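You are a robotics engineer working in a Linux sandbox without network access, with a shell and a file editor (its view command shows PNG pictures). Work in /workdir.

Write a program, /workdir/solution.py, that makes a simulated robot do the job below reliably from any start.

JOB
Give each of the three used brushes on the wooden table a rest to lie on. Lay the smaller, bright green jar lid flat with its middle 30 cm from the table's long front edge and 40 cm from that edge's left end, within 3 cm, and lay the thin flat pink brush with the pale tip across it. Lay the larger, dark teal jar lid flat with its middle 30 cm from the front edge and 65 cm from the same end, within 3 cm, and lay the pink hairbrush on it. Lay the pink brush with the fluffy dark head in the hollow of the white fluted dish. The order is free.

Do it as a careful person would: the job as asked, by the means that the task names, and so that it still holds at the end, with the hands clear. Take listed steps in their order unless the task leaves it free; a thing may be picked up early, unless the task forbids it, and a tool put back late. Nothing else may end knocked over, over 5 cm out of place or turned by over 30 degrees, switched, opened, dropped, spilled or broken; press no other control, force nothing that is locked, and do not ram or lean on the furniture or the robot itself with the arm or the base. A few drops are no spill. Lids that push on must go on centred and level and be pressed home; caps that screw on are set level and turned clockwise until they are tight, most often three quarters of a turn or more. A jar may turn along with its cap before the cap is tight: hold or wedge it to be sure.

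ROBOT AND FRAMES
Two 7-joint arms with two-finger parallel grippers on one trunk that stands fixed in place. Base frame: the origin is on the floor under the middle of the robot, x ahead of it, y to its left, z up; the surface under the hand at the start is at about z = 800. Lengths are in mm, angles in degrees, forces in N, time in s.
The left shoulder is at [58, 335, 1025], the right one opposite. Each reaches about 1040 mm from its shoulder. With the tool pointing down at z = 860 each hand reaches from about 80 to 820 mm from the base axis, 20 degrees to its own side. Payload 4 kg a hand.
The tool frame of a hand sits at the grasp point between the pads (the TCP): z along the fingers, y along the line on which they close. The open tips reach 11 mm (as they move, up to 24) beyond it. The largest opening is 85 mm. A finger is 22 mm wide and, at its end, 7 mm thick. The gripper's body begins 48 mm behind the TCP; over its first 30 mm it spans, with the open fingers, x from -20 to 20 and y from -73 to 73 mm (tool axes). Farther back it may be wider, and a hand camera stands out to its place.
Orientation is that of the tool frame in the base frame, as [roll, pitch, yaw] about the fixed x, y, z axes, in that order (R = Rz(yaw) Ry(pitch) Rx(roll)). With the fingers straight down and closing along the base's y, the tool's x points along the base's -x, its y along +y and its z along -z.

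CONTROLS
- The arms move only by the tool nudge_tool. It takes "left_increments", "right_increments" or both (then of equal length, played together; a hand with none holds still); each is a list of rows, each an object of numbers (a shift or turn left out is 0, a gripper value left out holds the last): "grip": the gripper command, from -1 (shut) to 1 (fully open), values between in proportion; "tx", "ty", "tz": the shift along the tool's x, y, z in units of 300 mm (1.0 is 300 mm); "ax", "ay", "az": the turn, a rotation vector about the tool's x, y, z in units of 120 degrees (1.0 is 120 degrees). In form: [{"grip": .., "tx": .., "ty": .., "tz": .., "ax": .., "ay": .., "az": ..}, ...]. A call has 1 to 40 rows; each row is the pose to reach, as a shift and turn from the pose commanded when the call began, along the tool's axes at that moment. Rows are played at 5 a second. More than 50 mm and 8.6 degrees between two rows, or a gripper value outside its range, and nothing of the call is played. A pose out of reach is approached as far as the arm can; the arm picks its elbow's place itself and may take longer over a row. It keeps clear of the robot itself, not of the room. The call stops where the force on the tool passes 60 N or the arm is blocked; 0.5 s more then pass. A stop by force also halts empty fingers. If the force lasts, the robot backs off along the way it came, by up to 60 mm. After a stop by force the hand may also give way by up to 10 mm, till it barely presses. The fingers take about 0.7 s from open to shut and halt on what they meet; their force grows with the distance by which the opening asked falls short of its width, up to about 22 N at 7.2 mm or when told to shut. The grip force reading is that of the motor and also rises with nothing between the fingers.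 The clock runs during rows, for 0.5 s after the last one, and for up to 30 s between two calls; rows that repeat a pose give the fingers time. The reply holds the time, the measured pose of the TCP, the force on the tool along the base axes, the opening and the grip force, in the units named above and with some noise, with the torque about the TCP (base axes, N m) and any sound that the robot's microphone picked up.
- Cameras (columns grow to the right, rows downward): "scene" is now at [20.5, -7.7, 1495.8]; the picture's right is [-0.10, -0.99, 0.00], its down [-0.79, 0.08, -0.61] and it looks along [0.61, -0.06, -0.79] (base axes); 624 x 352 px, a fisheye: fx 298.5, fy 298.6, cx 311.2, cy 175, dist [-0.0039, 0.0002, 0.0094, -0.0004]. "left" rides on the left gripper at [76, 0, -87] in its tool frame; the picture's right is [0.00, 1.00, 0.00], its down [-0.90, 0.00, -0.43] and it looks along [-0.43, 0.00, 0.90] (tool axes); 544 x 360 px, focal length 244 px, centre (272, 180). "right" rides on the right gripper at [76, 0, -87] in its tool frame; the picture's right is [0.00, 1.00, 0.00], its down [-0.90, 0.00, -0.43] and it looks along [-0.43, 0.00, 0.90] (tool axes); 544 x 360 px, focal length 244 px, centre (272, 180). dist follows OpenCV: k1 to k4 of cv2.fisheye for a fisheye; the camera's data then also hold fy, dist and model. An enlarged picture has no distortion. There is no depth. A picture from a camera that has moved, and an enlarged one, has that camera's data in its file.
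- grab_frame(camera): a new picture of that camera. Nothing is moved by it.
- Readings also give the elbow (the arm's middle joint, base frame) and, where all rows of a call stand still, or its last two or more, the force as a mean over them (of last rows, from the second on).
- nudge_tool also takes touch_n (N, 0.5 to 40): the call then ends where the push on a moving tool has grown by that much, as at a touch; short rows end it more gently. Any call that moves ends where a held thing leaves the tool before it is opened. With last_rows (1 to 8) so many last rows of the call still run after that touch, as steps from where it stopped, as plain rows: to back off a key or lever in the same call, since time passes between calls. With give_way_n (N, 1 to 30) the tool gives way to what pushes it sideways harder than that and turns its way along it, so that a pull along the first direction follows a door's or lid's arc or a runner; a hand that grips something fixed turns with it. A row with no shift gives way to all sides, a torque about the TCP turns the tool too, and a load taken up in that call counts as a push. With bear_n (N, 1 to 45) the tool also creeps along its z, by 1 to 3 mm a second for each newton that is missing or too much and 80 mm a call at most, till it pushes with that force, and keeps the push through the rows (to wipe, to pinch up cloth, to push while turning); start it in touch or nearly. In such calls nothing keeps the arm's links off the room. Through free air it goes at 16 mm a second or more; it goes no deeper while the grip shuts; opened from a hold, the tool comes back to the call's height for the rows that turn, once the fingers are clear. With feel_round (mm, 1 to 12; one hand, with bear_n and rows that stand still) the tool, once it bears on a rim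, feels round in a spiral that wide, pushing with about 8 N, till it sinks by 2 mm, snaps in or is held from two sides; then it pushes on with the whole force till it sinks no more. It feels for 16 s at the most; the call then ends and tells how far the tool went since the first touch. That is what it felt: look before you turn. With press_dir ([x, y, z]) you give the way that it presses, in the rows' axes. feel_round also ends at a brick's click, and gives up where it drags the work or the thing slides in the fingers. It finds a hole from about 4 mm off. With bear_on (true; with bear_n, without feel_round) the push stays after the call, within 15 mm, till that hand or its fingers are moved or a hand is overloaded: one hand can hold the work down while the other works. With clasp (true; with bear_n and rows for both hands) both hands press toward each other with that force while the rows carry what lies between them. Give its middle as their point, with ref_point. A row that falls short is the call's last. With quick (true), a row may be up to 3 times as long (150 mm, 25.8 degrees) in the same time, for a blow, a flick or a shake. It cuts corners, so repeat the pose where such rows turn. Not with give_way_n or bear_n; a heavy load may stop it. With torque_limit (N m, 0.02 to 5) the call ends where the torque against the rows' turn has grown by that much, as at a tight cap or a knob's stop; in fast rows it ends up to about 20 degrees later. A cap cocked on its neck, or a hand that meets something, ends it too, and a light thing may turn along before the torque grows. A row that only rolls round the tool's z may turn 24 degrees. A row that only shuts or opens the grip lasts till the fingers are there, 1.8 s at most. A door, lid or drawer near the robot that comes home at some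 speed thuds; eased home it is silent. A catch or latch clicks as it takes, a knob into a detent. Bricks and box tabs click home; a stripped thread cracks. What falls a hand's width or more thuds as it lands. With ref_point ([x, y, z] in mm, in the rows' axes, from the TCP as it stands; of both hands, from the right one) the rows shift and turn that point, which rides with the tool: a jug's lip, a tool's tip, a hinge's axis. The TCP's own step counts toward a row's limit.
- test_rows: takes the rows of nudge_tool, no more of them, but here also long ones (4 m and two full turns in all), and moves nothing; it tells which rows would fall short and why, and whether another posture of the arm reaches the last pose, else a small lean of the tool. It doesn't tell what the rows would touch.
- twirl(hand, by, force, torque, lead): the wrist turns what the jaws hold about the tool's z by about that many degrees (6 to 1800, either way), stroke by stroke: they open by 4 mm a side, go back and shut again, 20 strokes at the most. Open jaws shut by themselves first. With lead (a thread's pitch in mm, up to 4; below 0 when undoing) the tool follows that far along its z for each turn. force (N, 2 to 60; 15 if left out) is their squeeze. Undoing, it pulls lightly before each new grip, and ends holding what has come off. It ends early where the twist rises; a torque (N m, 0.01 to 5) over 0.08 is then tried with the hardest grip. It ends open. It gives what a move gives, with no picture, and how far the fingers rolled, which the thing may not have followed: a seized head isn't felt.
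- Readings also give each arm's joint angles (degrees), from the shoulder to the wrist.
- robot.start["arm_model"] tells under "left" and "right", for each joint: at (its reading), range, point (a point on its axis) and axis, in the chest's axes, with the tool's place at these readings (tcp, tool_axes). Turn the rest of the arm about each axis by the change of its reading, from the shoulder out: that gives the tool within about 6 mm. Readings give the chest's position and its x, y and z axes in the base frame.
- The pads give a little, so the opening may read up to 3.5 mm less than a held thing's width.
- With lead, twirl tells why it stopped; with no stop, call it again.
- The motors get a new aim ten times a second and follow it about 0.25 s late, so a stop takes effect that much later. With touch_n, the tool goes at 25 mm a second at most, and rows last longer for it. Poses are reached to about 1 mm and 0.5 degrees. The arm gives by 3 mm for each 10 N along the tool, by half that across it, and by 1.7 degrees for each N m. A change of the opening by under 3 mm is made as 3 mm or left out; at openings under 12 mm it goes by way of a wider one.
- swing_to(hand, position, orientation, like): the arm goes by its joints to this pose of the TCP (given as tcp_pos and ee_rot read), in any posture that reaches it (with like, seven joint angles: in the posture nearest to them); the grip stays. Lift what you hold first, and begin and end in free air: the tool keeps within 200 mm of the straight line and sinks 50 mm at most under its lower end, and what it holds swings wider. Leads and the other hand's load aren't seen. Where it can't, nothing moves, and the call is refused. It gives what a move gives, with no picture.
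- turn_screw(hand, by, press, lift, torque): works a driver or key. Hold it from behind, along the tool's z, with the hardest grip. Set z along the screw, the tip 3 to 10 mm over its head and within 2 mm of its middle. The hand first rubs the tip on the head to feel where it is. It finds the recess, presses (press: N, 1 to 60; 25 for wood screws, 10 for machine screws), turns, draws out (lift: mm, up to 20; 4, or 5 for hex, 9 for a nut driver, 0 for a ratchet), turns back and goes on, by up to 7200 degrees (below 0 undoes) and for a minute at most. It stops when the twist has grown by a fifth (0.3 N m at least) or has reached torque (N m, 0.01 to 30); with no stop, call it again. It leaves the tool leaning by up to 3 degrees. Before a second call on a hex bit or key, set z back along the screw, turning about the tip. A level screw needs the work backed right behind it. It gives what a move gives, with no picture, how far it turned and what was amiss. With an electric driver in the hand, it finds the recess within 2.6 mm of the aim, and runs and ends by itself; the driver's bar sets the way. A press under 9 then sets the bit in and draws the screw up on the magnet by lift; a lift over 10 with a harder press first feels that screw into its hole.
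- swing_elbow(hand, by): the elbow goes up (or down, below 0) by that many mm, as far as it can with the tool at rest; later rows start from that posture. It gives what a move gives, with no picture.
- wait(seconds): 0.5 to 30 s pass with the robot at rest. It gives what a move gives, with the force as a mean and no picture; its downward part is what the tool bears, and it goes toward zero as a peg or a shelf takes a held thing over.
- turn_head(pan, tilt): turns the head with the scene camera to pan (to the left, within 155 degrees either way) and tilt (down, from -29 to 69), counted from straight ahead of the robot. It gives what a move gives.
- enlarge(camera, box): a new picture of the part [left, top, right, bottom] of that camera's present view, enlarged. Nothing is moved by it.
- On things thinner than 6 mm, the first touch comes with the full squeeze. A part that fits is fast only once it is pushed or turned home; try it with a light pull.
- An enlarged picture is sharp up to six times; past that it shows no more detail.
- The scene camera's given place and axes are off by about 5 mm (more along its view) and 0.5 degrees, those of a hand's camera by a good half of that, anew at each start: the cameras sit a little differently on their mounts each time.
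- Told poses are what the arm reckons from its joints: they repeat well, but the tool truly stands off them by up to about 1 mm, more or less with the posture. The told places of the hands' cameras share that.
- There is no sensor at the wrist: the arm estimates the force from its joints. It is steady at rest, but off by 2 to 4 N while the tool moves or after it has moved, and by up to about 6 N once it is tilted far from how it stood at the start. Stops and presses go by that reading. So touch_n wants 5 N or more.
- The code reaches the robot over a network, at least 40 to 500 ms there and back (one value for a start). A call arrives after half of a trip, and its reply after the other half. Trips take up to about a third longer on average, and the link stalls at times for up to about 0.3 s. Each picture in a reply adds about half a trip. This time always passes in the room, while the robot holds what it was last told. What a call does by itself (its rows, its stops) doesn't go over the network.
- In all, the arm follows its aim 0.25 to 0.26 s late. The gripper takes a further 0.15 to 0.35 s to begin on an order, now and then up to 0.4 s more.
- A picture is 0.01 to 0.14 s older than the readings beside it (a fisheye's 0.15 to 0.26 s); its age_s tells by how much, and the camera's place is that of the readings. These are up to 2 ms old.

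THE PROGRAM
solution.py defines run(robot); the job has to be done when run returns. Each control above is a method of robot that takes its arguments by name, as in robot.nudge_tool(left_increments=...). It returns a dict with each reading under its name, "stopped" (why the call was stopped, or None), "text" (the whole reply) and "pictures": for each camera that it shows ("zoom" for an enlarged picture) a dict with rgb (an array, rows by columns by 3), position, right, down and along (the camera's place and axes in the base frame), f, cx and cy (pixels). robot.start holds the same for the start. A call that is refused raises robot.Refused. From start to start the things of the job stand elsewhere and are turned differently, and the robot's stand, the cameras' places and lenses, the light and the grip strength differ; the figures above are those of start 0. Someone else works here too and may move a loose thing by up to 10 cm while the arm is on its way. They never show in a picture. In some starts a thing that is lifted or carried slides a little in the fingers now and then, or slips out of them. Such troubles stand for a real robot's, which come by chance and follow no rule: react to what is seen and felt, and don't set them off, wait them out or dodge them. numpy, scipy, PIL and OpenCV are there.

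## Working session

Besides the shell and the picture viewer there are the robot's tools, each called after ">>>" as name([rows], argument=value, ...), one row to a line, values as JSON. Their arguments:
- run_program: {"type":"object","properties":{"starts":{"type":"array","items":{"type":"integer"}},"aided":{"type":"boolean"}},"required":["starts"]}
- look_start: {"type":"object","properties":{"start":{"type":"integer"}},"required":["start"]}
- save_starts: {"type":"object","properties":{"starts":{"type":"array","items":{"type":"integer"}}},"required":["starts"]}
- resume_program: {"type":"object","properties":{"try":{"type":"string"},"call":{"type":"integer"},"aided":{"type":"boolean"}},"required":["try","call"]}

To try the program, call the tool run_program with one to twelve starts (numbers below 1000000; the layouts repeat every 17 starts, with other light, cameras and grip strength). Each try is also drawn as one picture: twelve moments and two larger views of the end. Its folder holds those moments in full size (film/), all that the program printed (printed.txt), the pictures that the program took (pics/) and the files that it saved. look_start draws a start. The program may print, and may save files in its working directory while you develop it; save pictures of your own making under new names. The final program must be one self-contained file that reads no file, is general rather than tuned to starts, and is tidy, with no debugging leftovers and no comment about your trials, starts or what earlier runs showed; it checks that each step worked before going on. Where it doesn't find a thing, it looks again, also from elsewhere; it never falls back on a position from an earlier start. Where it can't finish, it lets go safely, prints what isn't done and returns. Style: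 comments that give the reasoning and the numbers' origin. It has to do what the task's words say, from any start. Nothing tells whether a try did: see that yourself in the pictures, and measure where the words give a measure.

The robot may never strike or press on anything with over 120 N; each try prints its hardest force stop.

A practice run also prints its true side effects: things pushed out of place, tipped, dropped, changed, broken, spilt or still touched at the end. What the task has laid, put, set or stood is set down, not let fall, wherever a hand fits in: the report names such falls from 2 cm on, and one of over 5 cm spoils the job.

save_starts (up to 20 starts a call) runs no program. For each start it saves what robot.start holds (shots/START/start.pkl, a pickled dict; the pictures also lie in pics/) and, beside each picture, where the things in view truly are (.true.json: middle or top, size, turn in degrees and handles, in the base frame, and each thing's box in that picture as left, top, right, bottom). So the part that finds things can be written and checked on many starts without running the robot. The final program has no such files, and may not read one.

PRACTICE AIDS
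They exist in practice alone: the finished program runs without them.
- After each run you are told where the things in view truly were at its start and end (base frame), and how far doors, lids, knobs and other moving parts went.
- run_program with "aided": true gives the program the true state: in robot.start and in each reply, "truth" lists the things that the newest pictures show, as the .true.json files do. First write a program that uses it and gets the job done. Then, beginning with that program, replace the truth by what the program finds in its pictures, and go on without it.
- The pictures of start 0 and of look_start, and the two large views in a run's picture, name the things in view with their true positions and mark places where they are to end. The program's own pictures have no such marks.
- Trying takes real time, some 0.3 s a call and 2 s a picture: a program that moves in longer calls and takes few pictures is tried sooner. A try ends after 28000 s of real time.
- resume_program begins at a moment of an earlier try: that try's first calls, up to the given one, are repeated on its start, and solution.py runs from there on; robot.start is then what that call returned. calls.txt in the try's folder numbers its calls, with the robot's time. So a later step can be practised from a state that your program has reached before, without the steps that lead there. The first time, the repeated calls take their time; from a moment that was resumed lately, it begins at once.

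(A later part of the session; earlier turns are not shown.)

```bash
cd /workdir; ls runs/010_start15; cut -c1-210 runs/010_start15/debug.txt | sed -n 1,140p
```

```text
calls.txt
debug.txt
film
film.png
log2.json
pics
printed.txt
solution.py
1 t4 left 16  [349.7, 600.7, 1059.5] [180.0, -0.0, -60.0] F [-1.2, -1.2, -1.2] w 85.1 0.1 j [3.0, -1.0, 104.0] 
2 t8 right 16  [349.9, -600.6, 1060.2] [180.0, 0.0, 60.0] F [0.5, 1.2, -0.7] w 85.1 0.0 j [-59.0, 18.0, 85.0] 
3 turn_head {'pan': 0, 'tilt': 55}
4 enlarge scene
5 enlarge scene
      fit teal lid reach 750 h 0 [730.2, -313.0, 0.0] moved 361 q 0.83 seen 1.00
      fit dish reach 750 h 0 [451.2, -515.8, 0.0] moved 525 q 0.76 seen 1.00
      fit green lid reach 750 h 0 [535.5, 240.0, 0.0] moved 240 q 0.76 seen 1.00
      fit hairbrush reach 750 h 0 [495.5, -11.2, 270.1] moved 56 q 0.76 seen 1.00
      fit fluffy brush reach 750 h 0 [373.8, -51.0, 286.5] moved 183 q 0.78 seen 1.00
      fit flat brush reach 750 h 0 [405.5, 189.8, 270.5] moved 239 q 0.91 seen 1.00
      fit table's front left corner reach 750 h 0 [314.8, 603.2, 0.1] moved 647 q 0.97 seen 1.00
6 t17 left 11  [444.8, 472.0, 1060.1] [180.0, 0.0, -135.0] F [-2.8, -0.8, -1.4] w 85.1 0.1 j [-14.0, 4.0, 152.0] 
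7 grab_frame left
      fit table's front left corner reach 45 h 0 [314.5, 602.5, 0.4] moved 1 q 0.93 seen 0.68
8 t20 left 11  [349.9, 600.7, 1059.6] [180.0, -0.0, -60.0] F [-0.1, -1.6, 0.4] w 85.1 0.2 j [4.0, -1.0, 104.0] 
9 t24 right 13  [730.8, -313.1, 899.2] [-180.0, 0.0, 62.0] F [0.2, 1.3, 1.2] w 85.1 0.0 j [-42.0, 37.0, 47.0] 
10 grab_frame right
      fit teal lid reach 160 h 0 [720.2, -310.8, 0.0] moved 10 q 0.99 seen 1.00
11 t25 right 2  [720.1, -311.1, 899.9] [-180.0, 0.0, 62.0] F [0.7, 1.2, 0.6] w 85.1 0.1 j [-42.0, 36.0, 46.0] 
12 t29 right 18 7 [720.9, -310.6, 817.2] [180.0, -0.0, 62.0] F [1.8, -0.6, 0.5] w 85.1 0.1 j [-40.0, 38.0, 44.0] 
13 grab_frame right
      fit teal lid reach 160 h 0 [720.0, -312.5, 0.0] moved 2 q 0.97 seen 1.00
14 t32 right 2  [721.0, -310.5, 817.6] [180.0, -0.0, 62.0] F [2.0, -0.6, 0.6] w 71.7 31.7 j [-40.0, 38.0, 44.0] 
15 t33 right 2  [720.2, -310.5, 828.4] [180.0, -0.0, 62.0] F [1.8, 0.6, 0.4] w 71.7 31.8 j [-40.0, 37.0, 44.0] 
16 t34 right 4  [700.8, -257.6, 829.4] [-180.0, 0.0, 58.0] F [2.1, -1.0, -0.5] w 71.7 31.8 j [-41.0, 37.0, 33.0] 
17 t36 right 4  [679.4, -204.7, 829.6] [-180.0, 0.0, 54.0] F [1.7, 0.3, 0.9] w 71.7 31.8 j [-40.0, 36.0, 23.0] 
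18 t37 right 4  [658.6, -152.3, 829.4] [-180.0, 0.0, 50.0] F [0.1, -0.8, 1.3] w 71.7 31.6 j [-38.0, 34.0, 14.0] 
19 t39 right 4  [638.5, -98.8, 829.4] [-180.0, 0.0, 46.0] F [0.8, 0.8, 1.0] w 71.7 32.0 j [-38.0, 34.0, 5.0] 
20 t40 right 4  [617.0, -46.6, 829.5] [180.0, -0.0, 42.0] F [-0.1, -0.2, 1.0] w 71.7 31.4 j [-36.0, 33.0, -3.0] 
21 grab_frame right
      fit teal lid reach 30 h 12 [616.0, -47.6, -19.7] moved 1 q 0.95 seen 0.73
22 t42 right 2  [618.3, -44.3, 828.9] [-180.0, 0.0, 42.0] F [0.9, 0.0, 0.5] w 71.7 31.7 j [-36.0, 32.0, -2.0] 
23 t43 right 3 7 [617.8, -44.9, 822.4] [180.0, 0.0, 42.0] F [1.0, 1.3, 0.7] w 71.7 31.3 j [-36.0, 33.0, -3.0] 
24 t45 right 8 5 [618.6, -44.4, 817.6] [-180.0, 0.0, 42.0] F [-0.1, 1.1, 1.8] w 71.7 32.1 j [-36.0, 33.0, -3.0] stopped in row 8 (right hand): the force on the tool changed by as much as was asked; the commande
25 t47 right 2  [618.6, -44.4, 817.7] [-180.0, 0.0, 42.0] F [0.1, 1.2, 1.0] w 85.1 0.1 j [-36.0, 33.0, -3.0] 
26 t49 right 6  [618.6, -44.4, 900.2] [-180.0, 0.0, 42.0] F [0.5, 0.6, -0.1] w 85.1 0.0 j [-36.0, 30.0, -0.0] 
27 t50 right 2  [618.5, -44.5, 899.8] [-180.0, 0.0, 42.0] F [0.6, 0.6, -0.2] w 85.1 0.1 j [-36.0, 30.0, -0.0] 
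28 grab_frame right
      fit teal lid reach 160 h 0 [618.8, -45.4, -19.7] moved 1 q 0.97 seen 1.00
29 t53 right 7  [495.8, -33.0, 900.6] [-180.0, 0.0, 90.0] F [1.3, -1.3, 1.0] w 85.1 0.1 j [-50.0, 36.0, 29.0] 
30 grab_frame right
      fit hairbrush reach 160 h 0 [489.8, -11.5, 270.3] moved 6 q 0.84 seen 0.90
      fit teal lid reach 20 h 0 [619.3, -44.6, -19.7] moved 1 q 0.95 seen 0.92
31 t54 right 2  [489.2, -33.6, 899.3] [180.0, -0.0, 90.0] F [-0.6, 1.1, 0.3] w 85.1 0.2 j [-50.0, 36.0, 28.0] 
32 t58 right 17 7 [489.7, -33.0, 819.8] [-180.0, -0.0, 90.0] F [0.8, 1.2, 1.5] w 85.1 0.0 j [-46.0, 41.0, 24.0] 
33 grab_frame right
      fit hairbrush reach 160 h 0 [489.5, -11.8, 270.1] moved 0 q 0.85 seen 0.59
34 t62 right 2  [490.1, -33.1, 820.3] [-180.0, -0.0, 90.0] F [0.7, 0.9, 1.3] w 62.7 30.6 j [-46.0, 41.0, 24.0] 
35 t63 right 3  [489.9, -33.5, 841.5] [180.0, -0.0, 90.0] F [-0.8, 0.9, 1.2] w 51.2 0.0 j [-47.0, 40.0, 25.0] stopped in row 3 (right hand): the held thing left the tool; the commanded pose is now the measured 
>>> Lost the hold on the hairbrush (stopped in row 3 (right hand): the held thing left the tool; the commanded pose is now the measured one); taking it up anew.
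36 t65 right 2  [489.8, -33.8, 841.1] [180.0, -0.0, 90.0] F [0.2, -1.1, 0.6] w 85.1 0.0 j [-47.0, 40.0, 25.0] 
37 t66 right 4  [489.7, -33.6, 900.4] [-180.0, -0.0, 90.0] F [0.5, -1.2, 1.0] w 85.1 0.0 j [-50.0, 36.0, 28.0] 
38 t68 right 2  [489.7, -33.7, 900.5] [-180.0, -0.0, 90.0] F [0.4, -1.3, 0.9] w 85.1 0.1 j [-50.0, 36.0, 28.0] 
39 grab_frame right
      fit teal lid reach 160 h 0 [619.3, -45.4, -19.7] moved 1 q 0.94 seen 1.00
      fit hairbrush reach 160 h 0 [456.3, -22.3, 274.0] moved 35 q 0.83 seen 0.92
40 t69 right 2  [458.3, -44.3, 899.5] [180.0, 0.0, 94.0] F [1.2, 0.0, 2.2] w 85.1 0.0 j [-51.0, 36.0, 29.0] 
41 grab_frame right
      fit hairbrush reach 160 h 0 [456.6, -22.3, 274.2] moved 0 q 0.87 seen 0.89
      fit teal lid reach 20 h 0 [619.8, -45.1, -19.7] moved 1 q 0.89 seen 1.00
      fit fluffy brush reach 20 h 0 [369.0, -49.5, 287.4] moved 5 q 0.72 seen 0.79
42 t71 right 2  [458.3, -44.0, 899.3] [180.0, 0.0, 94.0] F [1.1, 0.0, 2.1] w 85.1 0.0 j [-51.0, 36.0, 29.0] 
43 t76 right 17 7 [457.6, -44.1, 820.3] [-180.0, -0.0, 94.0] F [1.5, -0.8, -1.0] w 85.1 0.1 j [-47.0, 42.0, 25.0] 
44 grab_frame right
      fit hairbrush reach 160 h 0 [457.1, -22.3, 273.7] moved 0 q 0.88 seen 0.59
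45 t78 right 2  [457.7, -44.1, 820.8] [-180.0, -0.0, 94.0] F [1.4, -0.6, -1.2] w 62.7 31.9 j [-47.0, 42.0, 25.0] 
46 t80 right 4  [457.8, -44.4, 862.8] [180.0, -0.0, 94.0] F [0.4, 1.1, -0.1] w 51.2 1.3 j [-49.0, 38.0, 27.0] stopped in row 4 (right hand): the held thing left the tool; the commanded pose is now the measured 
>>> Lost the hold on the hairbrush (stopped in row 4 (right hand): the held thing left the tool; the commanded pose is now the measured one); taking it up anew.
47 t82 right 2  [458.0, -44.6, 862.6] [-180.0, -0.0, 94.0] F [0.7, -0.2, 1.4] w 85.1 0.0 j [-49.0, 38.0, 27.0] 
48 t83 right 3  [457.3, -44.6, 900.5] [-180.0, -0.0, 94.0] F [1.4, 1.2, 0.5] w 85.1 0.0 j [-51.0, 35.0, 30.0] 
49 t84 right 2  [458.5, -44.4, 899.8] [180.0, 0.0, 94.0] F [-0.4, -1.2, 2.0] w 85.1 0.1 j [-51.0, 36.0, 29.0] 
50 grab_frame right
      fit teal lid reach 160 h 0 [619.8, -44.9, -19.7] moved 0 q 0.90 seen 1.00
      fit hairbrush reach 160 h 0 [462.4, -24.7, 280.2] moved 7 q 0.86 seen 0.90
      fit fluffy brush reach 20 h 0 [369.5, -50.0, 287.7] moved 1 q 0.72 seen 0.79
51 t86 right 2  [465.3, -46.6, 900.1] [-180.0, 0.0, 100.0] F [1.2, 1.0, -0.6] w 85.1 0.1 j [-52.0, 36.0, 36.0] 
52 grab_frame right
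      fit hairbrush reach 160 h 0 [462.4, -24.5, 279.7] moved 0 q 0.86 seen 0.89
      fit teal lid reach 20 h 0 [619.6, -44.9, -19.7] moved 0 q 0.91 seen 1.00
      fit fluffy brush reach 20 h 0 [369.2, -49.2, 287.6] moved 1 q 0.78 seen 0.69
53 t88 right 2  [466.3, -45.7, 900.0] [180.0, -0.0, 100.0] F [1.0, 0.8, -1.7] w 85.1 0.1 j [-52.0, 36.0, 35.0] 
54 t92 right 17 7 [466.7, -46.8, 819.4] [-180.0, 0.0, 99.0] F [1.5, -1.0, -0.4] w 85.1 0.0 j [-47.0, 42.0, 30.0] 
55 grab_frame right
      fit hairbrush reach 160 h 0 [462.2, -25.7, 279.8] moved 1 q 0.84 seen 0.59
56 t95 right 2  [467.1, -46.5, 820.2] [180.0, 0.0, 99.0] F [1.6, -1.1, -0.7] w 63.4 31.5 j [-47.0, 42.0, 30.0] 
57 t96 right 3  [466.1, -46.1, 840.9] [180.0, 0.0, 99.0] F [-0.3, -0.1, -0.6] w 63.4 31.5 j [-49.0, 41.0, 31.0] 
58 t98 right 4  [518.7, -48.8, 841.6] [180.0, -0.0, 100.0] F [1.0, -0.8, 0.2] w 63.4 31.4 j [-48.0, 41.0, 38.0] 
59 t99 right 4  [570.0, -50.7, 840.9] [-180.0, 0.0, 100.0] F [-0.2, 1.5, -0.2] w 63.4 31.5 j [-47.0, 40.0, 45.0] 
60 t101 right 4  [620.5, -52.9, 842.4] [180.0, 0.0, 100.0] F [0.7, 0.3, 0.1] w 63.4 31.6 j [-47.0, 42.0, 51.0] 
61 grab_frame right
      fit hairbrush reach 30 h 22 [616.9, -31.2, 281.0] moved 0 q 0.85 seen 0.35
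      fit teal lid reach 160 h 0 [617.6, -44.4, -19.7] moved 2 q 0.38 seen 0.90
62 t102 right 2  [619.1, -51.6, 841.3] [180.0, 0.0, 100.0] F [-0.5, -0.5, 0.6] w 63.4 31.6 j [-47.0, 42.0, 50.0] 
63 t104 right 3 7 [619.3, -51.5, 834.0] [180.0, 0.0, 100.0] F [0.4, -0.7, 0.3] w 63.4 31.8 j [-46.0, 42.0, 50.0] 
64 t106 right 13 5 [619.1, -51.6, 829.8] [180.0, 0.0, 100.0] F [1.1, 0.7, -0.7] w 63.4 32.0 j [-46.0, 42.0, 50.0] stopped in row 7 (right hand): the force on the tool changed by as much as was asked; the comman
65 t108 right 2  [619.1, -51.7, 829.8] [180.0, -0.0, 99.0] F [0.1, 0.7, -0.1] w 85.1 0.1 j [-46.0, 42.0, 50.0] 
66 t109 right 5  [619.0, -51.7, 900.5] [-180.0, -0.0, 99.0] F [1.0, 0.4, -0.2] w 85.1 0.1 j [-47.0, 39.0, 53.0] 
67 t110 right 2  [618.8, -51.9, 899.1] [-180.0, -0.0, 99.0] F [1.2, -0.5, -0.6] w 85.1 0.0 j [-47.0, 39.0, 53.0] 
68 grab_frame right
      fit teal lid reach 160 h 0 [617.6, -43.9, -19.7] moved 0 q 0.31 seen 1.00
      fit hairbrush reach 160 h 10 [614.7, -28.7, 280.2] moved 1 q 0.84 seen 0.89
69 t115 right 17  [450.5, -515.6, 1019.3] [180.0, -0.0, -25.0] F [0.9, 1.8, 0.3] w 85.1 0.0 j [-27.0, 10.0, -8.0] 
70 grab_frame right
      fit dish reach 160 h 0 [445.2, -512.2, 0.0] moved 7 q 0.56 seen 1.00
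71 t119 right 12  [368.9, -47.9, 901.4] [-180.0, 0.0, -72.0] F [-0.7, 0.5, 2.0] w 85.1 0.1 j [-10.0, 5.0, -120.0] 
72 grab_frame right
      fit fluffy brush reach 160 h 0 [370.0, -50.0, 287.0] moved 1 q 0.91 seen 1.00
73 t122 right 2  [370.1, -51.0, 900.6] [-180.0, 0.0, -73.0] F [0.9, 1.1, 2.3] w 44.2 0.0 j [-10.0, 5.0, -120.0] 
74 t126 right 16 7 [370.5, -50.7, 825.6] [180.0, -0.0, -73.0] F [1.0, -0.4, 0.2] w 44.2 0.1 j [-8.0, 7.0, -121.0] 
75 grab_frame right
      fit fluffy brush reach 160 h 0 [370.0, -49.8, 287.0] moved 0 q 0.80 seen 0.96
76 t128 right 2  [370.7, -50.8, 825.8] [-180.0, -0.0, -73.0] F [1.6, 2.1, 0.1] w 14.1 31.7 j [-8.0, 7.0, -122.0] 
77 t129 right 2  [370.7, -49.7, 837.7] [180.0, -0.0, -73.0] F [1.2, 0.3, -0.1] w 14.1 32.4 j [-8.0, 6.0, -121.0] 
78 t130 right 4  [379.9, -108.6, 837.9] [-180.0, 0.0, -73.0] F [-0.3, 1.0, -1.4] w 14.1 31.9 j [-10.0, 8.0, -115.0] 
79 t132 right 4  [389.6, -167.0, 838.1] [180.0, -0.0, -73.0] F [0.2, 0.6, -0.6] w 14.1 31.9 j [-9.0, 7.0, -106.0] 
80 t133 right 4  [398.2, -223.1, 837.5] [180.0, -0.0, -73.0] F [1.6, 1.8, 0.0] w 14.1 31.8 j [-9.0, 7.0, -98.0] 
81 t135 right 5  [398.7, -224.3, 883.0] [-180.0, 0.0, -73.0] F [1.2, 0.5, 2.1] w 14.1 31.4 j [-10.0, 5.0, -95.0] 
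82 t137 right 4  [408.0, -281.5, 882.8] [180.0, -0.0, -74.0] F [0.2, 0.1, 0.9] w 14.1 31.5 j [-8.0, 4.0, -86.0] 
83 t138 right 4  [417.2, -339.4, 883.3] [-180.0, 0.0, -73.0] F [0.4, 0.2, 0.2] w 14.1 31.8 j [-9.0, 4.0, -76.0] 
84 t140 right 4  [426.2, -397.2, 883.0] [-180.0, -0.0, -74.0] F [-0.5, 1.8, 0.5] w 14.1 32.3 j [-7.0, 4.0, -67.0] 
85 t141 right 4  [435.9, -454.3, 882.5] [180.0, 0.0, -74.0] F [1.5, -1.8, -0.8] w 14.1 31.6 j [-6.0, 3.0, -58.0] 
86 t143 right 4  [446.4, -512.5, 883.1] [-180.0, -0.0, -73.0] F [1.9, -0.9, 1.4] w 14.1 31.9 j [-5.0, 3.0, -50.0] 
87 grab_frame right
      fit fluffy brush reach 30 h 57 [447.9, -510.0, 287.0] moved 3 q 0.66 seen 0.57
      fit dish reach 160 h 0 [446.0, -513.8, 0.0] moved 2 q 0.60 seen 0.43
88 t144 right 2  [446.4, -515.2, 883.4] [-180.0, -0.0, -73.0] F [2.4, 0.9, -0.1] w 14.1 32.7 j [-5.0, 3.0, -50.0] 
89 t147 right 11 7 [446.1, -515.0, 837.4] [-180.0, -0.0, -73.0] F [1.7, 0.2, -0.1] w 14.1 31.8 j [-6.0, 5.0, -52.0] 
90 t149 right 12 5 [446.3, -515.0, 833.0] [-180.0, -0.0, -73.0] F [1.0, 0.3, 1.3] w 14.1 31.9 j [-6.0, 5.0, -52.0] stopped in row 6 (right hand): the force on the tool changed by as much as was asked; the comma
91 t151 right 2  [446.4, -515.0, 833.0] [-180.0, -0.0, -73.0] F [1.3, 0.1, 0.7] w 43.5 0.1 j [-6.0, 5.0, -52.0] 
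92 t152 right 5  [446.4, -515.3, 899.9] [-180.0, -0.0, -73.0] F [2.0, 1.3, -0.4] w 43.5 0.1 j [-6.0, 3.0, -50.0] 
93 t154 right 2  [446.6, -515.2, 899.7] [-180.0, 0.0, -73.0] F [2.2, 0.8, 1.0] w 84.8 0.0 j [-6.0, 3.0, -50.0] 
94 grab_frame right
      fit dish reach 160 h 0 [446.2, -513.8, 0.0] moved 0 q 0.68 seen 0.57
      fit fluffy brush reach 160 h 7 [447.5, -513.9, 287.8] moved 2 q 0.87 seen 1.00
95 t159 right 18  [350.1, -599.8, 1060.0] [-180.0, 0.0, 60.0] F [1.5, 1.5, -0.5] w 85.1 0.0 j [-32.0, 8.0, 95.0] 
96 t162 left 11  [534.0, 239.0, 900.1] [-180.0, 0.0, -56.0] F [-0.8, -0.8, 0.2] w 85.1 0.2 j [-8.0, 5.0, 41.0] 
97 grab_frame left
      fit green lid reach 160 h 0 [530.0, 239.0, 0.0] moved 6 q 0.99 seen 1.00
      fit flat brush reach 20 h 0 [398.2, 187.8, 270.2] moved 8 q 0.89 seen 0.72
```

View /workdir/runs/010_start15/film.png

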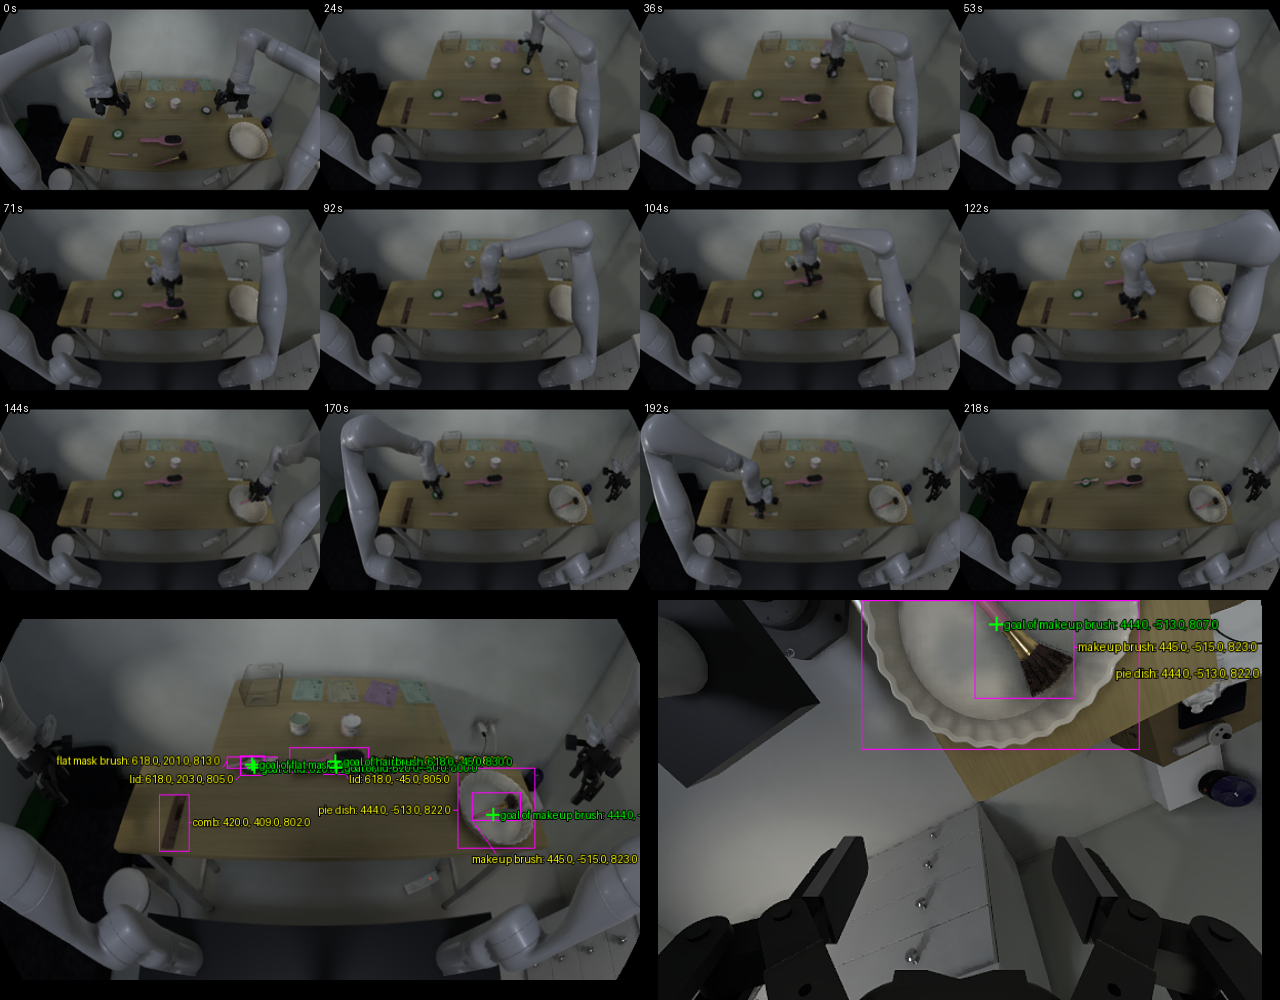

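>>> run_program(starts=[100,101,102,103,104,105,106,107,108,109,110,111])

```text
start 100: the program ran to its end; ended at 200 s after 118 calls; force stops 0; side effects: none; picture: runs/011_start100/film.png
truly, at the start (base frame, mm): lid middle [530.0, 239.0, 805.0], turned -90.0 degrees; wooden table top [835.0, -50.0, 800.0], turned -90.0 degrees; flat mask brush middle [400.0, 189.0, 804.0], turned -90.0 degrees; lid middle [720.0, -311.0, 805.0], turned -90.0 degrees; hairbrush middle [491.0, -11.0, 820.0], turned -90.0 degrees; makeup brush middle [369.0, -51.0, 816.0], turned -73.0 degrees; dish top [444.0, -513.0, 807.0], turned 58.0 degrees; pie dish middle [444.0, -513.0, 822.0], turned 58.0 degrees; comb middle [420.0, 409.0, 802.0], turned 0.0 degrees; face cream jar middle [767.0, -104.0, 825.0], turned 171.0 degrees; clay mask jar middle [774.0, 62.0, 825.0], turned 55.0 degrees
truly, at the end (base frame, mm): lid middle [622.0, 200.0, 805.0], turned -90.0 degrees; wooden table top [835.0, -50.0, 800.0], turned -90.0 degrees; flat mask brush middle [622.0, 198.0, 813.0], turned -101.0 degrees; lid middle [623.0, -51.0, 805.0], turned -110.0 degrees; hairbrush middle [623.0, -37.0, 829.0], turned -91.0 degrees; makeup brush middle [443.0, -515.0, 823.0], turned -73.0 degrees; dish top [444.0, -513.0, 807.0], turned 58.0 degrees; pie dish middle [444.0, -513.0, 822.0], turned 58.0 degrees; comb middle [420.0, 409.0, 802.0], turned 0.0 degrees
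Done: both lids are on their spots and each brush is on its rest.

start 101: the program ran to its end; ended at 208 s after 133 calls; force stops 0; side effects: none; picture: runs/011_start101/film.png
truly, at the start (base frame, mm): lid middle [580.0, 173.0, 805.0], turned -90.0 degrees; flat mask brush middle [450.0, 123.0, 804.0], turned -90.0 degrees; lid middle [770.0, -377.0, 805.0], turned -90.0 degrees; hairbrush middle [544.0, -145.0, 820.0], turned 108.0 degrees; makeup brush middle [430.0, -127.0, 816.0], turned -90.0 degrees; dish top [525.0, -493.0, 807.0], turned -158.0 degrees; pie dish middle [525.0, -493.0, 822.0], turned -158.0 degrees; comb middle [470.0, 343.0, 802.0], turned 0.0 degrees
truly, at the end (base frame, mm): lid middle [669.0, 105.0, 805.0], turned -94.0 degrees; flat mask brush middle [670.0, 104.0, 813.0], turned -90.0 degrees; lid middle [671.0, -145.0, 805.0], turned -90.0 degrees; hairbrush middle [674.0, -157.0, 829.0], turned 108.0 degrees; makeup brush middle [526.0, -493.0, 823.0], turned -90.0 degrees; dish top [525.0, -493.0, 807.0], turned -158.0 degrees; pie dish middle [525.0, -493.0, 822.0], turned -158.0 degrees; comb middle [470.0, 343.0, 802.0], turned 0.0 degrees
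Lost the hold on the green lid (stopped in row 4 (left hand): the held thing left the tool; the commanded pose is now the measured one); taking it up anew.
Done: both lids are on their spots and each brush is on its rest.

start 102: the program ran to its end; ended at 202 s after 115 calls; force stops 0; side effects: none; picture: runs/011_start102/film.png
truly, at the start (base frame, mm): lid middle [530.0, 299.0, 805.0], turned -90.0 degrees; wooden table top [835.0, -100.0, 800.0], turned -90.0 degrees; flat mask brush middle [400.0, 249.0, 804.0], turned -90.0 degrees; lid middle [720.0, -251.0, 805.0], turned -90.0 degrees; hairbrush middle [491.0, 49.0, 820.0], turned -90.0 degrees; makeup brush middle [363.0, -43.0, 816.0], turned 93.0 degrees; dish top [495.0, -374.0, 807.0], turned 87.0 degrees; pie dish middle [495.0, -374.0, 822.0], turned 87.0 degrees; clay mask jar middle [776.0, 148.0, 825.0], turned 84.0 degrees; comb middle [420.0, 469.0, 802.0], turned 0.0 degrees; face cream jar middle [787.0, -37.0, 825.0], turned -116.0 degrees
truly, at the end (base frame, mm): lid middle [620.0, 152.0, 805.0], turned -90.0 degrees; wooden table top [835.0, -100.0, 800.0], turned -90.0 degrees; flat mask brush middle [621.0, 151.0, 813.0], turned -90.0 degrees; lid middle [621.0, -97.0, 805.0], turned -90.0 degrees; hairbrush middle [616.0, -84.0, 829.0], turned -73.0 degrees; makeup brush middle [498.0, -378.0, 823.0], turned 92.0 degrees; dish top [495.0, -374.0, 807.0], turned 87.0 degrees; comb middle [420.0, 469.0, 802.0], turned 0.0 degrees; pie dish middle [495.0, -374.0, 822.0], turned 87.0 degrees
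Done: both lids are on their spots and each brush is on its rest.

start 103: the program ran to its end; ended at 249 s after 159 calls; force stops 0; side effects: none; picture: runs/011_start103/film.png
truly, at the start (base frame, mm): lid middle [580.0, 214.0, 805.0], turned -90.0 degrees; wooden table top [885.0, -100.0, 800.0], turned -90.0 degrees; flat mask brush middle [457.0, 161.0, 804.0], turned 104.0 degrees; lid middle [770.0, -336.0, 805.0], turned -90.0 degrees; hairbrush middle [541.0, -36.0, 820.0], turned -90.0 degrees; makeup brush middle [430.0, -86.0, 816.0], turned -90.0 degrees; dish top [494.0, -489.0, 807.0], turned -72.0 degrees; pie dish middle [494.0, -489.0, 822.0], turned -72.0 degrees; comb middle [470.0, 384.0, 802.0], turned 0.0 degrees
truly, at the end (base frame, mm): lid middle [671.0, 148.0, 805.0], turned -90.0 degrees; flat mask brush middle [673.0, 145.0, 813.0], turned 104.0 degrees; lid middle [672.0, -102.0, 805.0], turned -90.0 degrees; hairbrush middle [672.0, -88.0, 829.0], turned -81.0 degrees; makeup brush middle [491.0, -467.0, 827.0], turned -90.0 degrees; dish top [494.0, -489.0, 807.0], turned -72.0 degrees; pie dish middle [494.0, -489.0, 822.0], turned -72.0 degrees; comb middle [470.0, 384.0, 802.0], turned 0.0 degrees
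Done: both lids are on their spots and each brush is on its rest.

start 104: the program ran to its end; ended at 169 s after 116 calls; force stops 0; side effects: none; picture: runs/011_start104/film.png
truly, at the start (base frame, mm): lid middle [495.0, 320.0, 805.0], turned -90.0 degrees; wooden table top [835.0, -50.0, 800.0], turned -90.0 degrees; flat mask brush middle [360.0, 285.0, 804.0], turned 72.0 degrees; lid middle [685.0, -230.0, 805.0], turned -90.0 degrees; hairbrush middle [456.0, 70.0, 820.0], turned -90.0 degrees; makeup brush middle [345.0, 20.0, 816.0], turned -90.0 degrees; dish top [452.0, -355.0, 807.0], turned -142.0 degrees; pie dish middle [452.0, -355.0, 822.0], turned -142.0 degrees; face cream jar middle [780.0, -25.0, 825.0], turned -34.0 degrees; comb middle [385.0, 490.0, 802.0], turned 0.0 degrees; clay mask jar middle [755.0, 150.0, 825.0], turned -90.0 degrees
truly, at the end (base frame, mm): lid middle [622.0, 204.0, 805.0], turned -90.0 degrees; flat mask brush middle [622.0, 204.0, 813.0], turned 72.0 degrees; lid middle [623.0, -47.0, 805.0], turned -90.0 degrees; hairbrush middle [624.0, -33.0, 829.0], turned -90.0 degrees; makeup brush middle [452.0, -358.0, 823.0], turned -90.0 degrees; dish top [452.0, -355.0, 807.0], turned -142.0 degrees; comb middle [385.0, 490.0, 802.0], turned 0.0 degrees; pie dish middle [452.0, -355.0, 822.0], turned -142.0 degrees
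Done: both lids are on their spots and each brush is on its rest.

start 105: the program ran to its end; ended at 172 s after 112 calls; force stops 0; side effects: none; picture: runs/011_start105/film.png
truly, at the start (base frame, mm): lid middle [530.0, 180.0, 805.0], turned -90.0 degrees; flat mask brush middle [400.0, 130.0, 804.0], turned -90.0 degrees; lid middle [720.0, -370.0, 805.0], turned -90.0 degrees; hairbrush middle [491.0, -70.0, 820.0], turned -90.0 degrees; makeup brush middle [395.0, -104.0, 816.0], turned -85.0 degrees; dish top [455.0, -448.0, 807.0], turned 80.0 degrees; comb middle [420.0, 350.0, 802.0], turned 0.0 degrees; pie dish middle [455.0, -448.0, 822.0], turned 80.0 degrees; clay mask jar middle [769.0, 15.0, 825.0], turned 95.0 degrees
truly, at the end (base frame, mm): lid middle [621.0, 147.0, 805.0], turned -90.0 degrees; flat mask brush middle [620.0, 146.0, 813.0], turned -90.0 degrees; lid middle [619.0, -103.0, 805.0], turned -90.0 degrees; hairbrush middle [620.0, -91.0, 829.0], turned -90.0 degrees; makeup brush middle [455.0, -448.0, 823.0], turned -85.0 degrees; dish top [455.0, -448.0, 807.0], turned 80.0 degrees; pie dish middle [455.0, -448.0, 822.0], turned 80.0 degrees; comb middle [420.0, 350.0, 802.0], turned 0.0 degrees
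Done: both lids are on their spots and each brush is on its rest.

start 106: the program ran to its end; ended at 193 s after 112 calls; force stops 0; side effects: none; picture: runs/011_start106/film.png
truly, at the start (base frame, mm): lid middle [530.0, 196.0, 805.0], turned -90.0 degrees; wooden table top [835.0, -100.0, 800.0], turned -90.0 degrees; flat mask brush middle [400.0, 146.0, 804.0], turned -90.0 degrees; lid middle [720.0, -354.0, 805.0], turned -90.0 degrees; hairbrush middle [491.0, -54.0, 820.0], turned -90.0 degrees; makeup brush middle [380.0, -104.0, 816.0], turned -90.0 degrees; dish top [455.0, -416.0, 807.0], turned 64.0 degrees; pie dish middle [455.0, -416.0, 822.0], turned 64.0 degrees; comb middle [420.0, 366.0, 802.0], turned 0.0 degrees; clay mask jar middle [764.0, 12.0, 825.0], turned 77.0 degrees; face cream jar middle [775.0, -138.0, 825.0], turned 112.0 degrees
truly, at the end (base frame, mm): lid middle [623.0, 152.0, 805.0], turned -90.0 degrees; wooden table top [835.0, -100.0, 800.0], turned -90.0 degrees; flat mask brush middle [623.0, 151.0, 813.0], turned -89.0 degrees; lid middle [624.0, -100.0, 805.0], turned -99.0 degrees; hairbrush middle [625.0, -85.0, 829.0], turned -90.0 degrees; makeup brush middle [454.0, -418.0, 823.0], turned -89.0 degrees; dish top [455.0, -416.0, 807.0], turned 64.0 degrees; pie dish middle [455.0, -416.0, 822.0], turned 64.0 degrees; comb middle [420.0, 366.0, 802.0], turned 0.0 degrees
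Done: both lids are on their spots and each brush is on its rest.

start 107: the program ran to its end; ended at 217 s after 116 calls; force stops 0; side effects: none; picture: runs/011_start107/film.png
truly, at the start (base frame, mm): lid middle [497.0, 270.0, 805.0], turned -90.0 degrees; wooden table top [835.0, -100.0, 800.0], turned -90.0 degrees; flat mask brush middle [367.0, 220.0, 804.0], turned -90.0 degrees; lid middle [687.0, -280.0, 805.0], turned -90.0 degrees; hairbrush middle [458.0, 20.0, 820.0], turned -90.0 degrees; makeup brush middle [347.0, -30.0, 816.0], turned -90.0 degrees; dish top [458.0, -415.0, 807.0], turned -112.0 degrees; pie dish middle [458.0, -415.0, 822.0], turned -112.0 degrees; clay mask jar middle [757.0, 100.0, 825.0], turned -90.0 degrees; face cream jar middle [729.0, -47.0, 825.0], turned -150.0 degrees; comb middle [387.0, 440.0, 802.0], turned 0.0 degrees
truly, at the end (base frame, mm): lid middle [619.0, 155.0, 805.0], turned -90.0 degrees; wooden table top [835.0, -100.0, 800.0], turned -90.0 degrees; flat mask brush middle [619.0, 154.0, 813.0], turned -90.0 degrees; lid middle [620.0, -96.0, 805.0], turned -90.0 degrees; hairbrush middle [620.0, -82.0, 829.0], turned -90.0 degrees; makeup brush middle [456.0, -416.0, 823.0], turned -90.0 degrees; dish top [458.0, -415.0, 807.0], turned -112.0 degrees; comb middle [387.0, 440.0, 802.0], turned 0.0 degrees; pie dish middle [458.0, -415.0, 822.0], turned -112.0 degrees
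Done: both lids are on their spots and each brush is on its rest.

start 108: the program ran to its end; ended at 188 s after 116 calls; force stops 0; side effects: none; picture: runs/011_start108/film.png
truly, at the start (base frame, mm): lid middle [480.0, 255.0, 805.0], turned -90.0 degrees; wooden table top [785.0, -150.0, 800.0], turned -90.0 degrees; flat mask brush middle [340.0, 203.0, 804.0], turned -153.0 degrees; lid middle [670.0, -295.0, 805.0], turned -90.0 degrees; hairbrush middle [441.0, 5.0, 820.0], turned -90.0 degrees; makeup brush middle [311.0, -35.0, 816.0], turned -85.0 degrees; dish top [388.0, -403.0, 807.0], turned 84.0 degrees; pie dish middle [388.0, -403.0, 822.0], turned 84.0 degrees; clay mask jar middle [740.0, 85.0, 825.0], turned -90.0 degrees; face cream jar middle [711.0, -51.0, 825.0], turned 101.0 degrees; comb middle [370.0, 425.0, 802.0], turned 0.0 degrees
truly, at the end (base frame, mm): lid middle [575.0, 99.0, 805.0], turned -89.0 degrees; wooden table top [785.0, -150.0, 800.0], turned -90.0 degrees; flat mask brush middle [576.0, 100.0, 813.0], turned -153.0 degrees; lid middle [579.0, -152.0, 805.0], turned -90.0 degrees; hairbrush middle [580.0, -138.0, 829.0], turned -90.0 degrees; makeup brush middle [389.0, -404.0, 823.0], turned -85.0 degrees; dish top [388.0, -403.0, 807.0], turned 84.0 degrees; comb middle [370.0, 425.0, 802.0], turned 0.0 degrees; pie dish middle [388.0, -403.0, 822.0], turned 84.0 degrees
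Done: both lids are on their spots and each brush is on its rest.

start 109: the program ran to its end; ended at 208 s after 115 calls; force stops 0; side effects: none; picture: runs/011_start109/film.png
truly, at the start (base frame, mm): lid middle [530.0, 212.0, 805.0], turned -90.0 degrees; wooden table top [835.0, -50.0, 800.0], turned -90.0 degrees; flat mask brush middle [398.0, 178.0, 804.0], turned 58.0 degrees; lid middle [720.0, -338.0, 805.0], turned -90.0 degrees; hairbrush middle [491.0, -38.0, 820.0], turned -90.0 degrees; makeup brush middle [380.0, -88.0, 816.0], turned -90.0 degrees; dish top [471.0, -526.0, 807.0], turned -156.0 degrees; comb middle [420.0, 382.0, 802.0], turned 0.0 degrees; clay mask jar middle [805.0, 42.0, 825.0], turned 32.0 degrees; face cream jar middle [778.0, -89.0, 825.0], turned -140.0 degrees
truly, at the end (base frame, mm): lid middle [627.0, 202.0, 805.0], turned -91.0 degrees; wooden table top [835.0, -50.0, 800.0], turned -90.0 degrees; flat mask brush middle [625.0, 202.0, 813.0], turned 58.0 degrees; lid middle [627.0, -46.0, 805.0], turned -90.0 degrees; hairbrush middle [627.0, -32.0, 829.0], turned -90.0 degrees; makeup brush middle [470.0, -528.0, 823.0], turned -89.0 degrees; dish top [471.0, -526.0, 807.0], turned -156.0 degrees; pie dish middle [471.0, -526.0, 822.0], turned -156.0 degrees; comb middle [420.0, 382.0, 802.0], turned 0.0 degrees
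Done: both lids are on their spots and each brush is on its rest.

start 110: the program ran to its end; ended at 207 s after 122 calls; force stops 0; side effects: none; picture: runs/011_start110/film.png
truly, at the start (base frame, mm): lid middle [530.0, 146.0, 805.0], turned -90.0 degrees; wooden table top [835.0, -150.0, 800.0], turned -90.0 degrees; flat mask brush middle [403.0, 121.0, 804.0], turned 93.0 degrees; lid middle [720.0, -404.0, 805.0], turned -90.0 degrees; hairbrush middle [487.0, -120.0, 820.0], turned -112.0 degrees; makeup brush middle [380.0, -154.0, 816.0], turned -90.0 degrees; dish top [466.0, -579.0, 807.0], turned 62.0 degrees; pie dish middle [466.0, -579.0, 822.0], turned 62.0 degrees; clay mask jar middle [790.0, -24.0, 825.0], turned -90.0 degrees; comb middle [420.0, 316.0, 802.0], turned 0.0 degrees; face cream jar middle [800.0, -184.0, 825.0], turned -90.0 degrees
truly, at the end (base frame, mm): lid middle [617.0, 95.0, 805.0], turned -90.0 degrees; wooden table top [835.0, -150.0, 800.0], turned -90.0 degrees; flat mask brush middle [617.0, 91.0, 813.0], turned 92.0 degrees; lid middle [615.0, -156.0, 805.0], turned -91.0 degrees; hairbrush middle [624.0, -143.0, 829.0], turned -119.0 degrees; makeup brush middle [467.0, -581.0, 823.0], turned -90.0 degrees; dish top [466.0, -579.0, 807.0], turned 62.0 degrees; pie dish middle [466.0, -579.0, 822.0], turned 62.0 degrees; comb middle [420.0, 316.0, 802.0], turned 0.0 degrees
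The hairbrush is not between the fingers; looking for it again.
Done: both lids are on their spots and each brush is on its rest.

start 111: the program ran to its end; ended at 174 s after 113 calls; force stops 0; side effects: none; picture: runs/011_start111/film.png
truly, at the start (base frame, mm): lid middle [497.0, 270.0, 805.0], turned -90.0 degrees; wooden table top [835.0, -100.0, 800.0], turned -90.0 degrees; flat mask brush middle [356.0, 231.0, 804.0], turned 112.0 degrees; lid middle [687.0, -280.0, 805.0], turned -90.0 degrees; hairbrush middle [458.0, 20.0, 820.0], turned -90.0 degrees; makeup brush middle [347.0, -30.0, 816.0], turned -90.0 degrees; dish top [432.0, -310.0, 807.0], turned 73.0 degrees; pie dish middle [432.0, -310.0, 822.0], turned 73.0 degrees; comb middle [387.0, 440.0, 802.0], turned 0.0 degrees; clay mask jar middle [739.0, 92.0, 825.0], turned -121.0 degrees
truly, at the end (base frame, mm): lid middle [624.0, 151.0, 805.0], turned -90.0 degrees; wooden table top [835.0, -100.0, 800.0], turned -90.0 degrees; flat mask brush middle [624.0, 149.0, 813.0], turned 112.0 degrees; lid middle [624.0, -102.0, 805.0], turned -110.0 degrees; hairbrush middle [631.0, -90.0, 829.0], turned -120.0 degrees; makeup brush middle [432.0, -310.0, 823.0], turned -90.0 degrees; dish top [432.0, -310.0, 807.0], turned 73.0 degrees; comb middle [387.0, 440.0, 802.0], turned 0.0 degrees; pie dish middle [432.0, -310.0, 822.0], turned 73.0 degrees
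Done: both lids are on their spots and each brush is on its rest.
```

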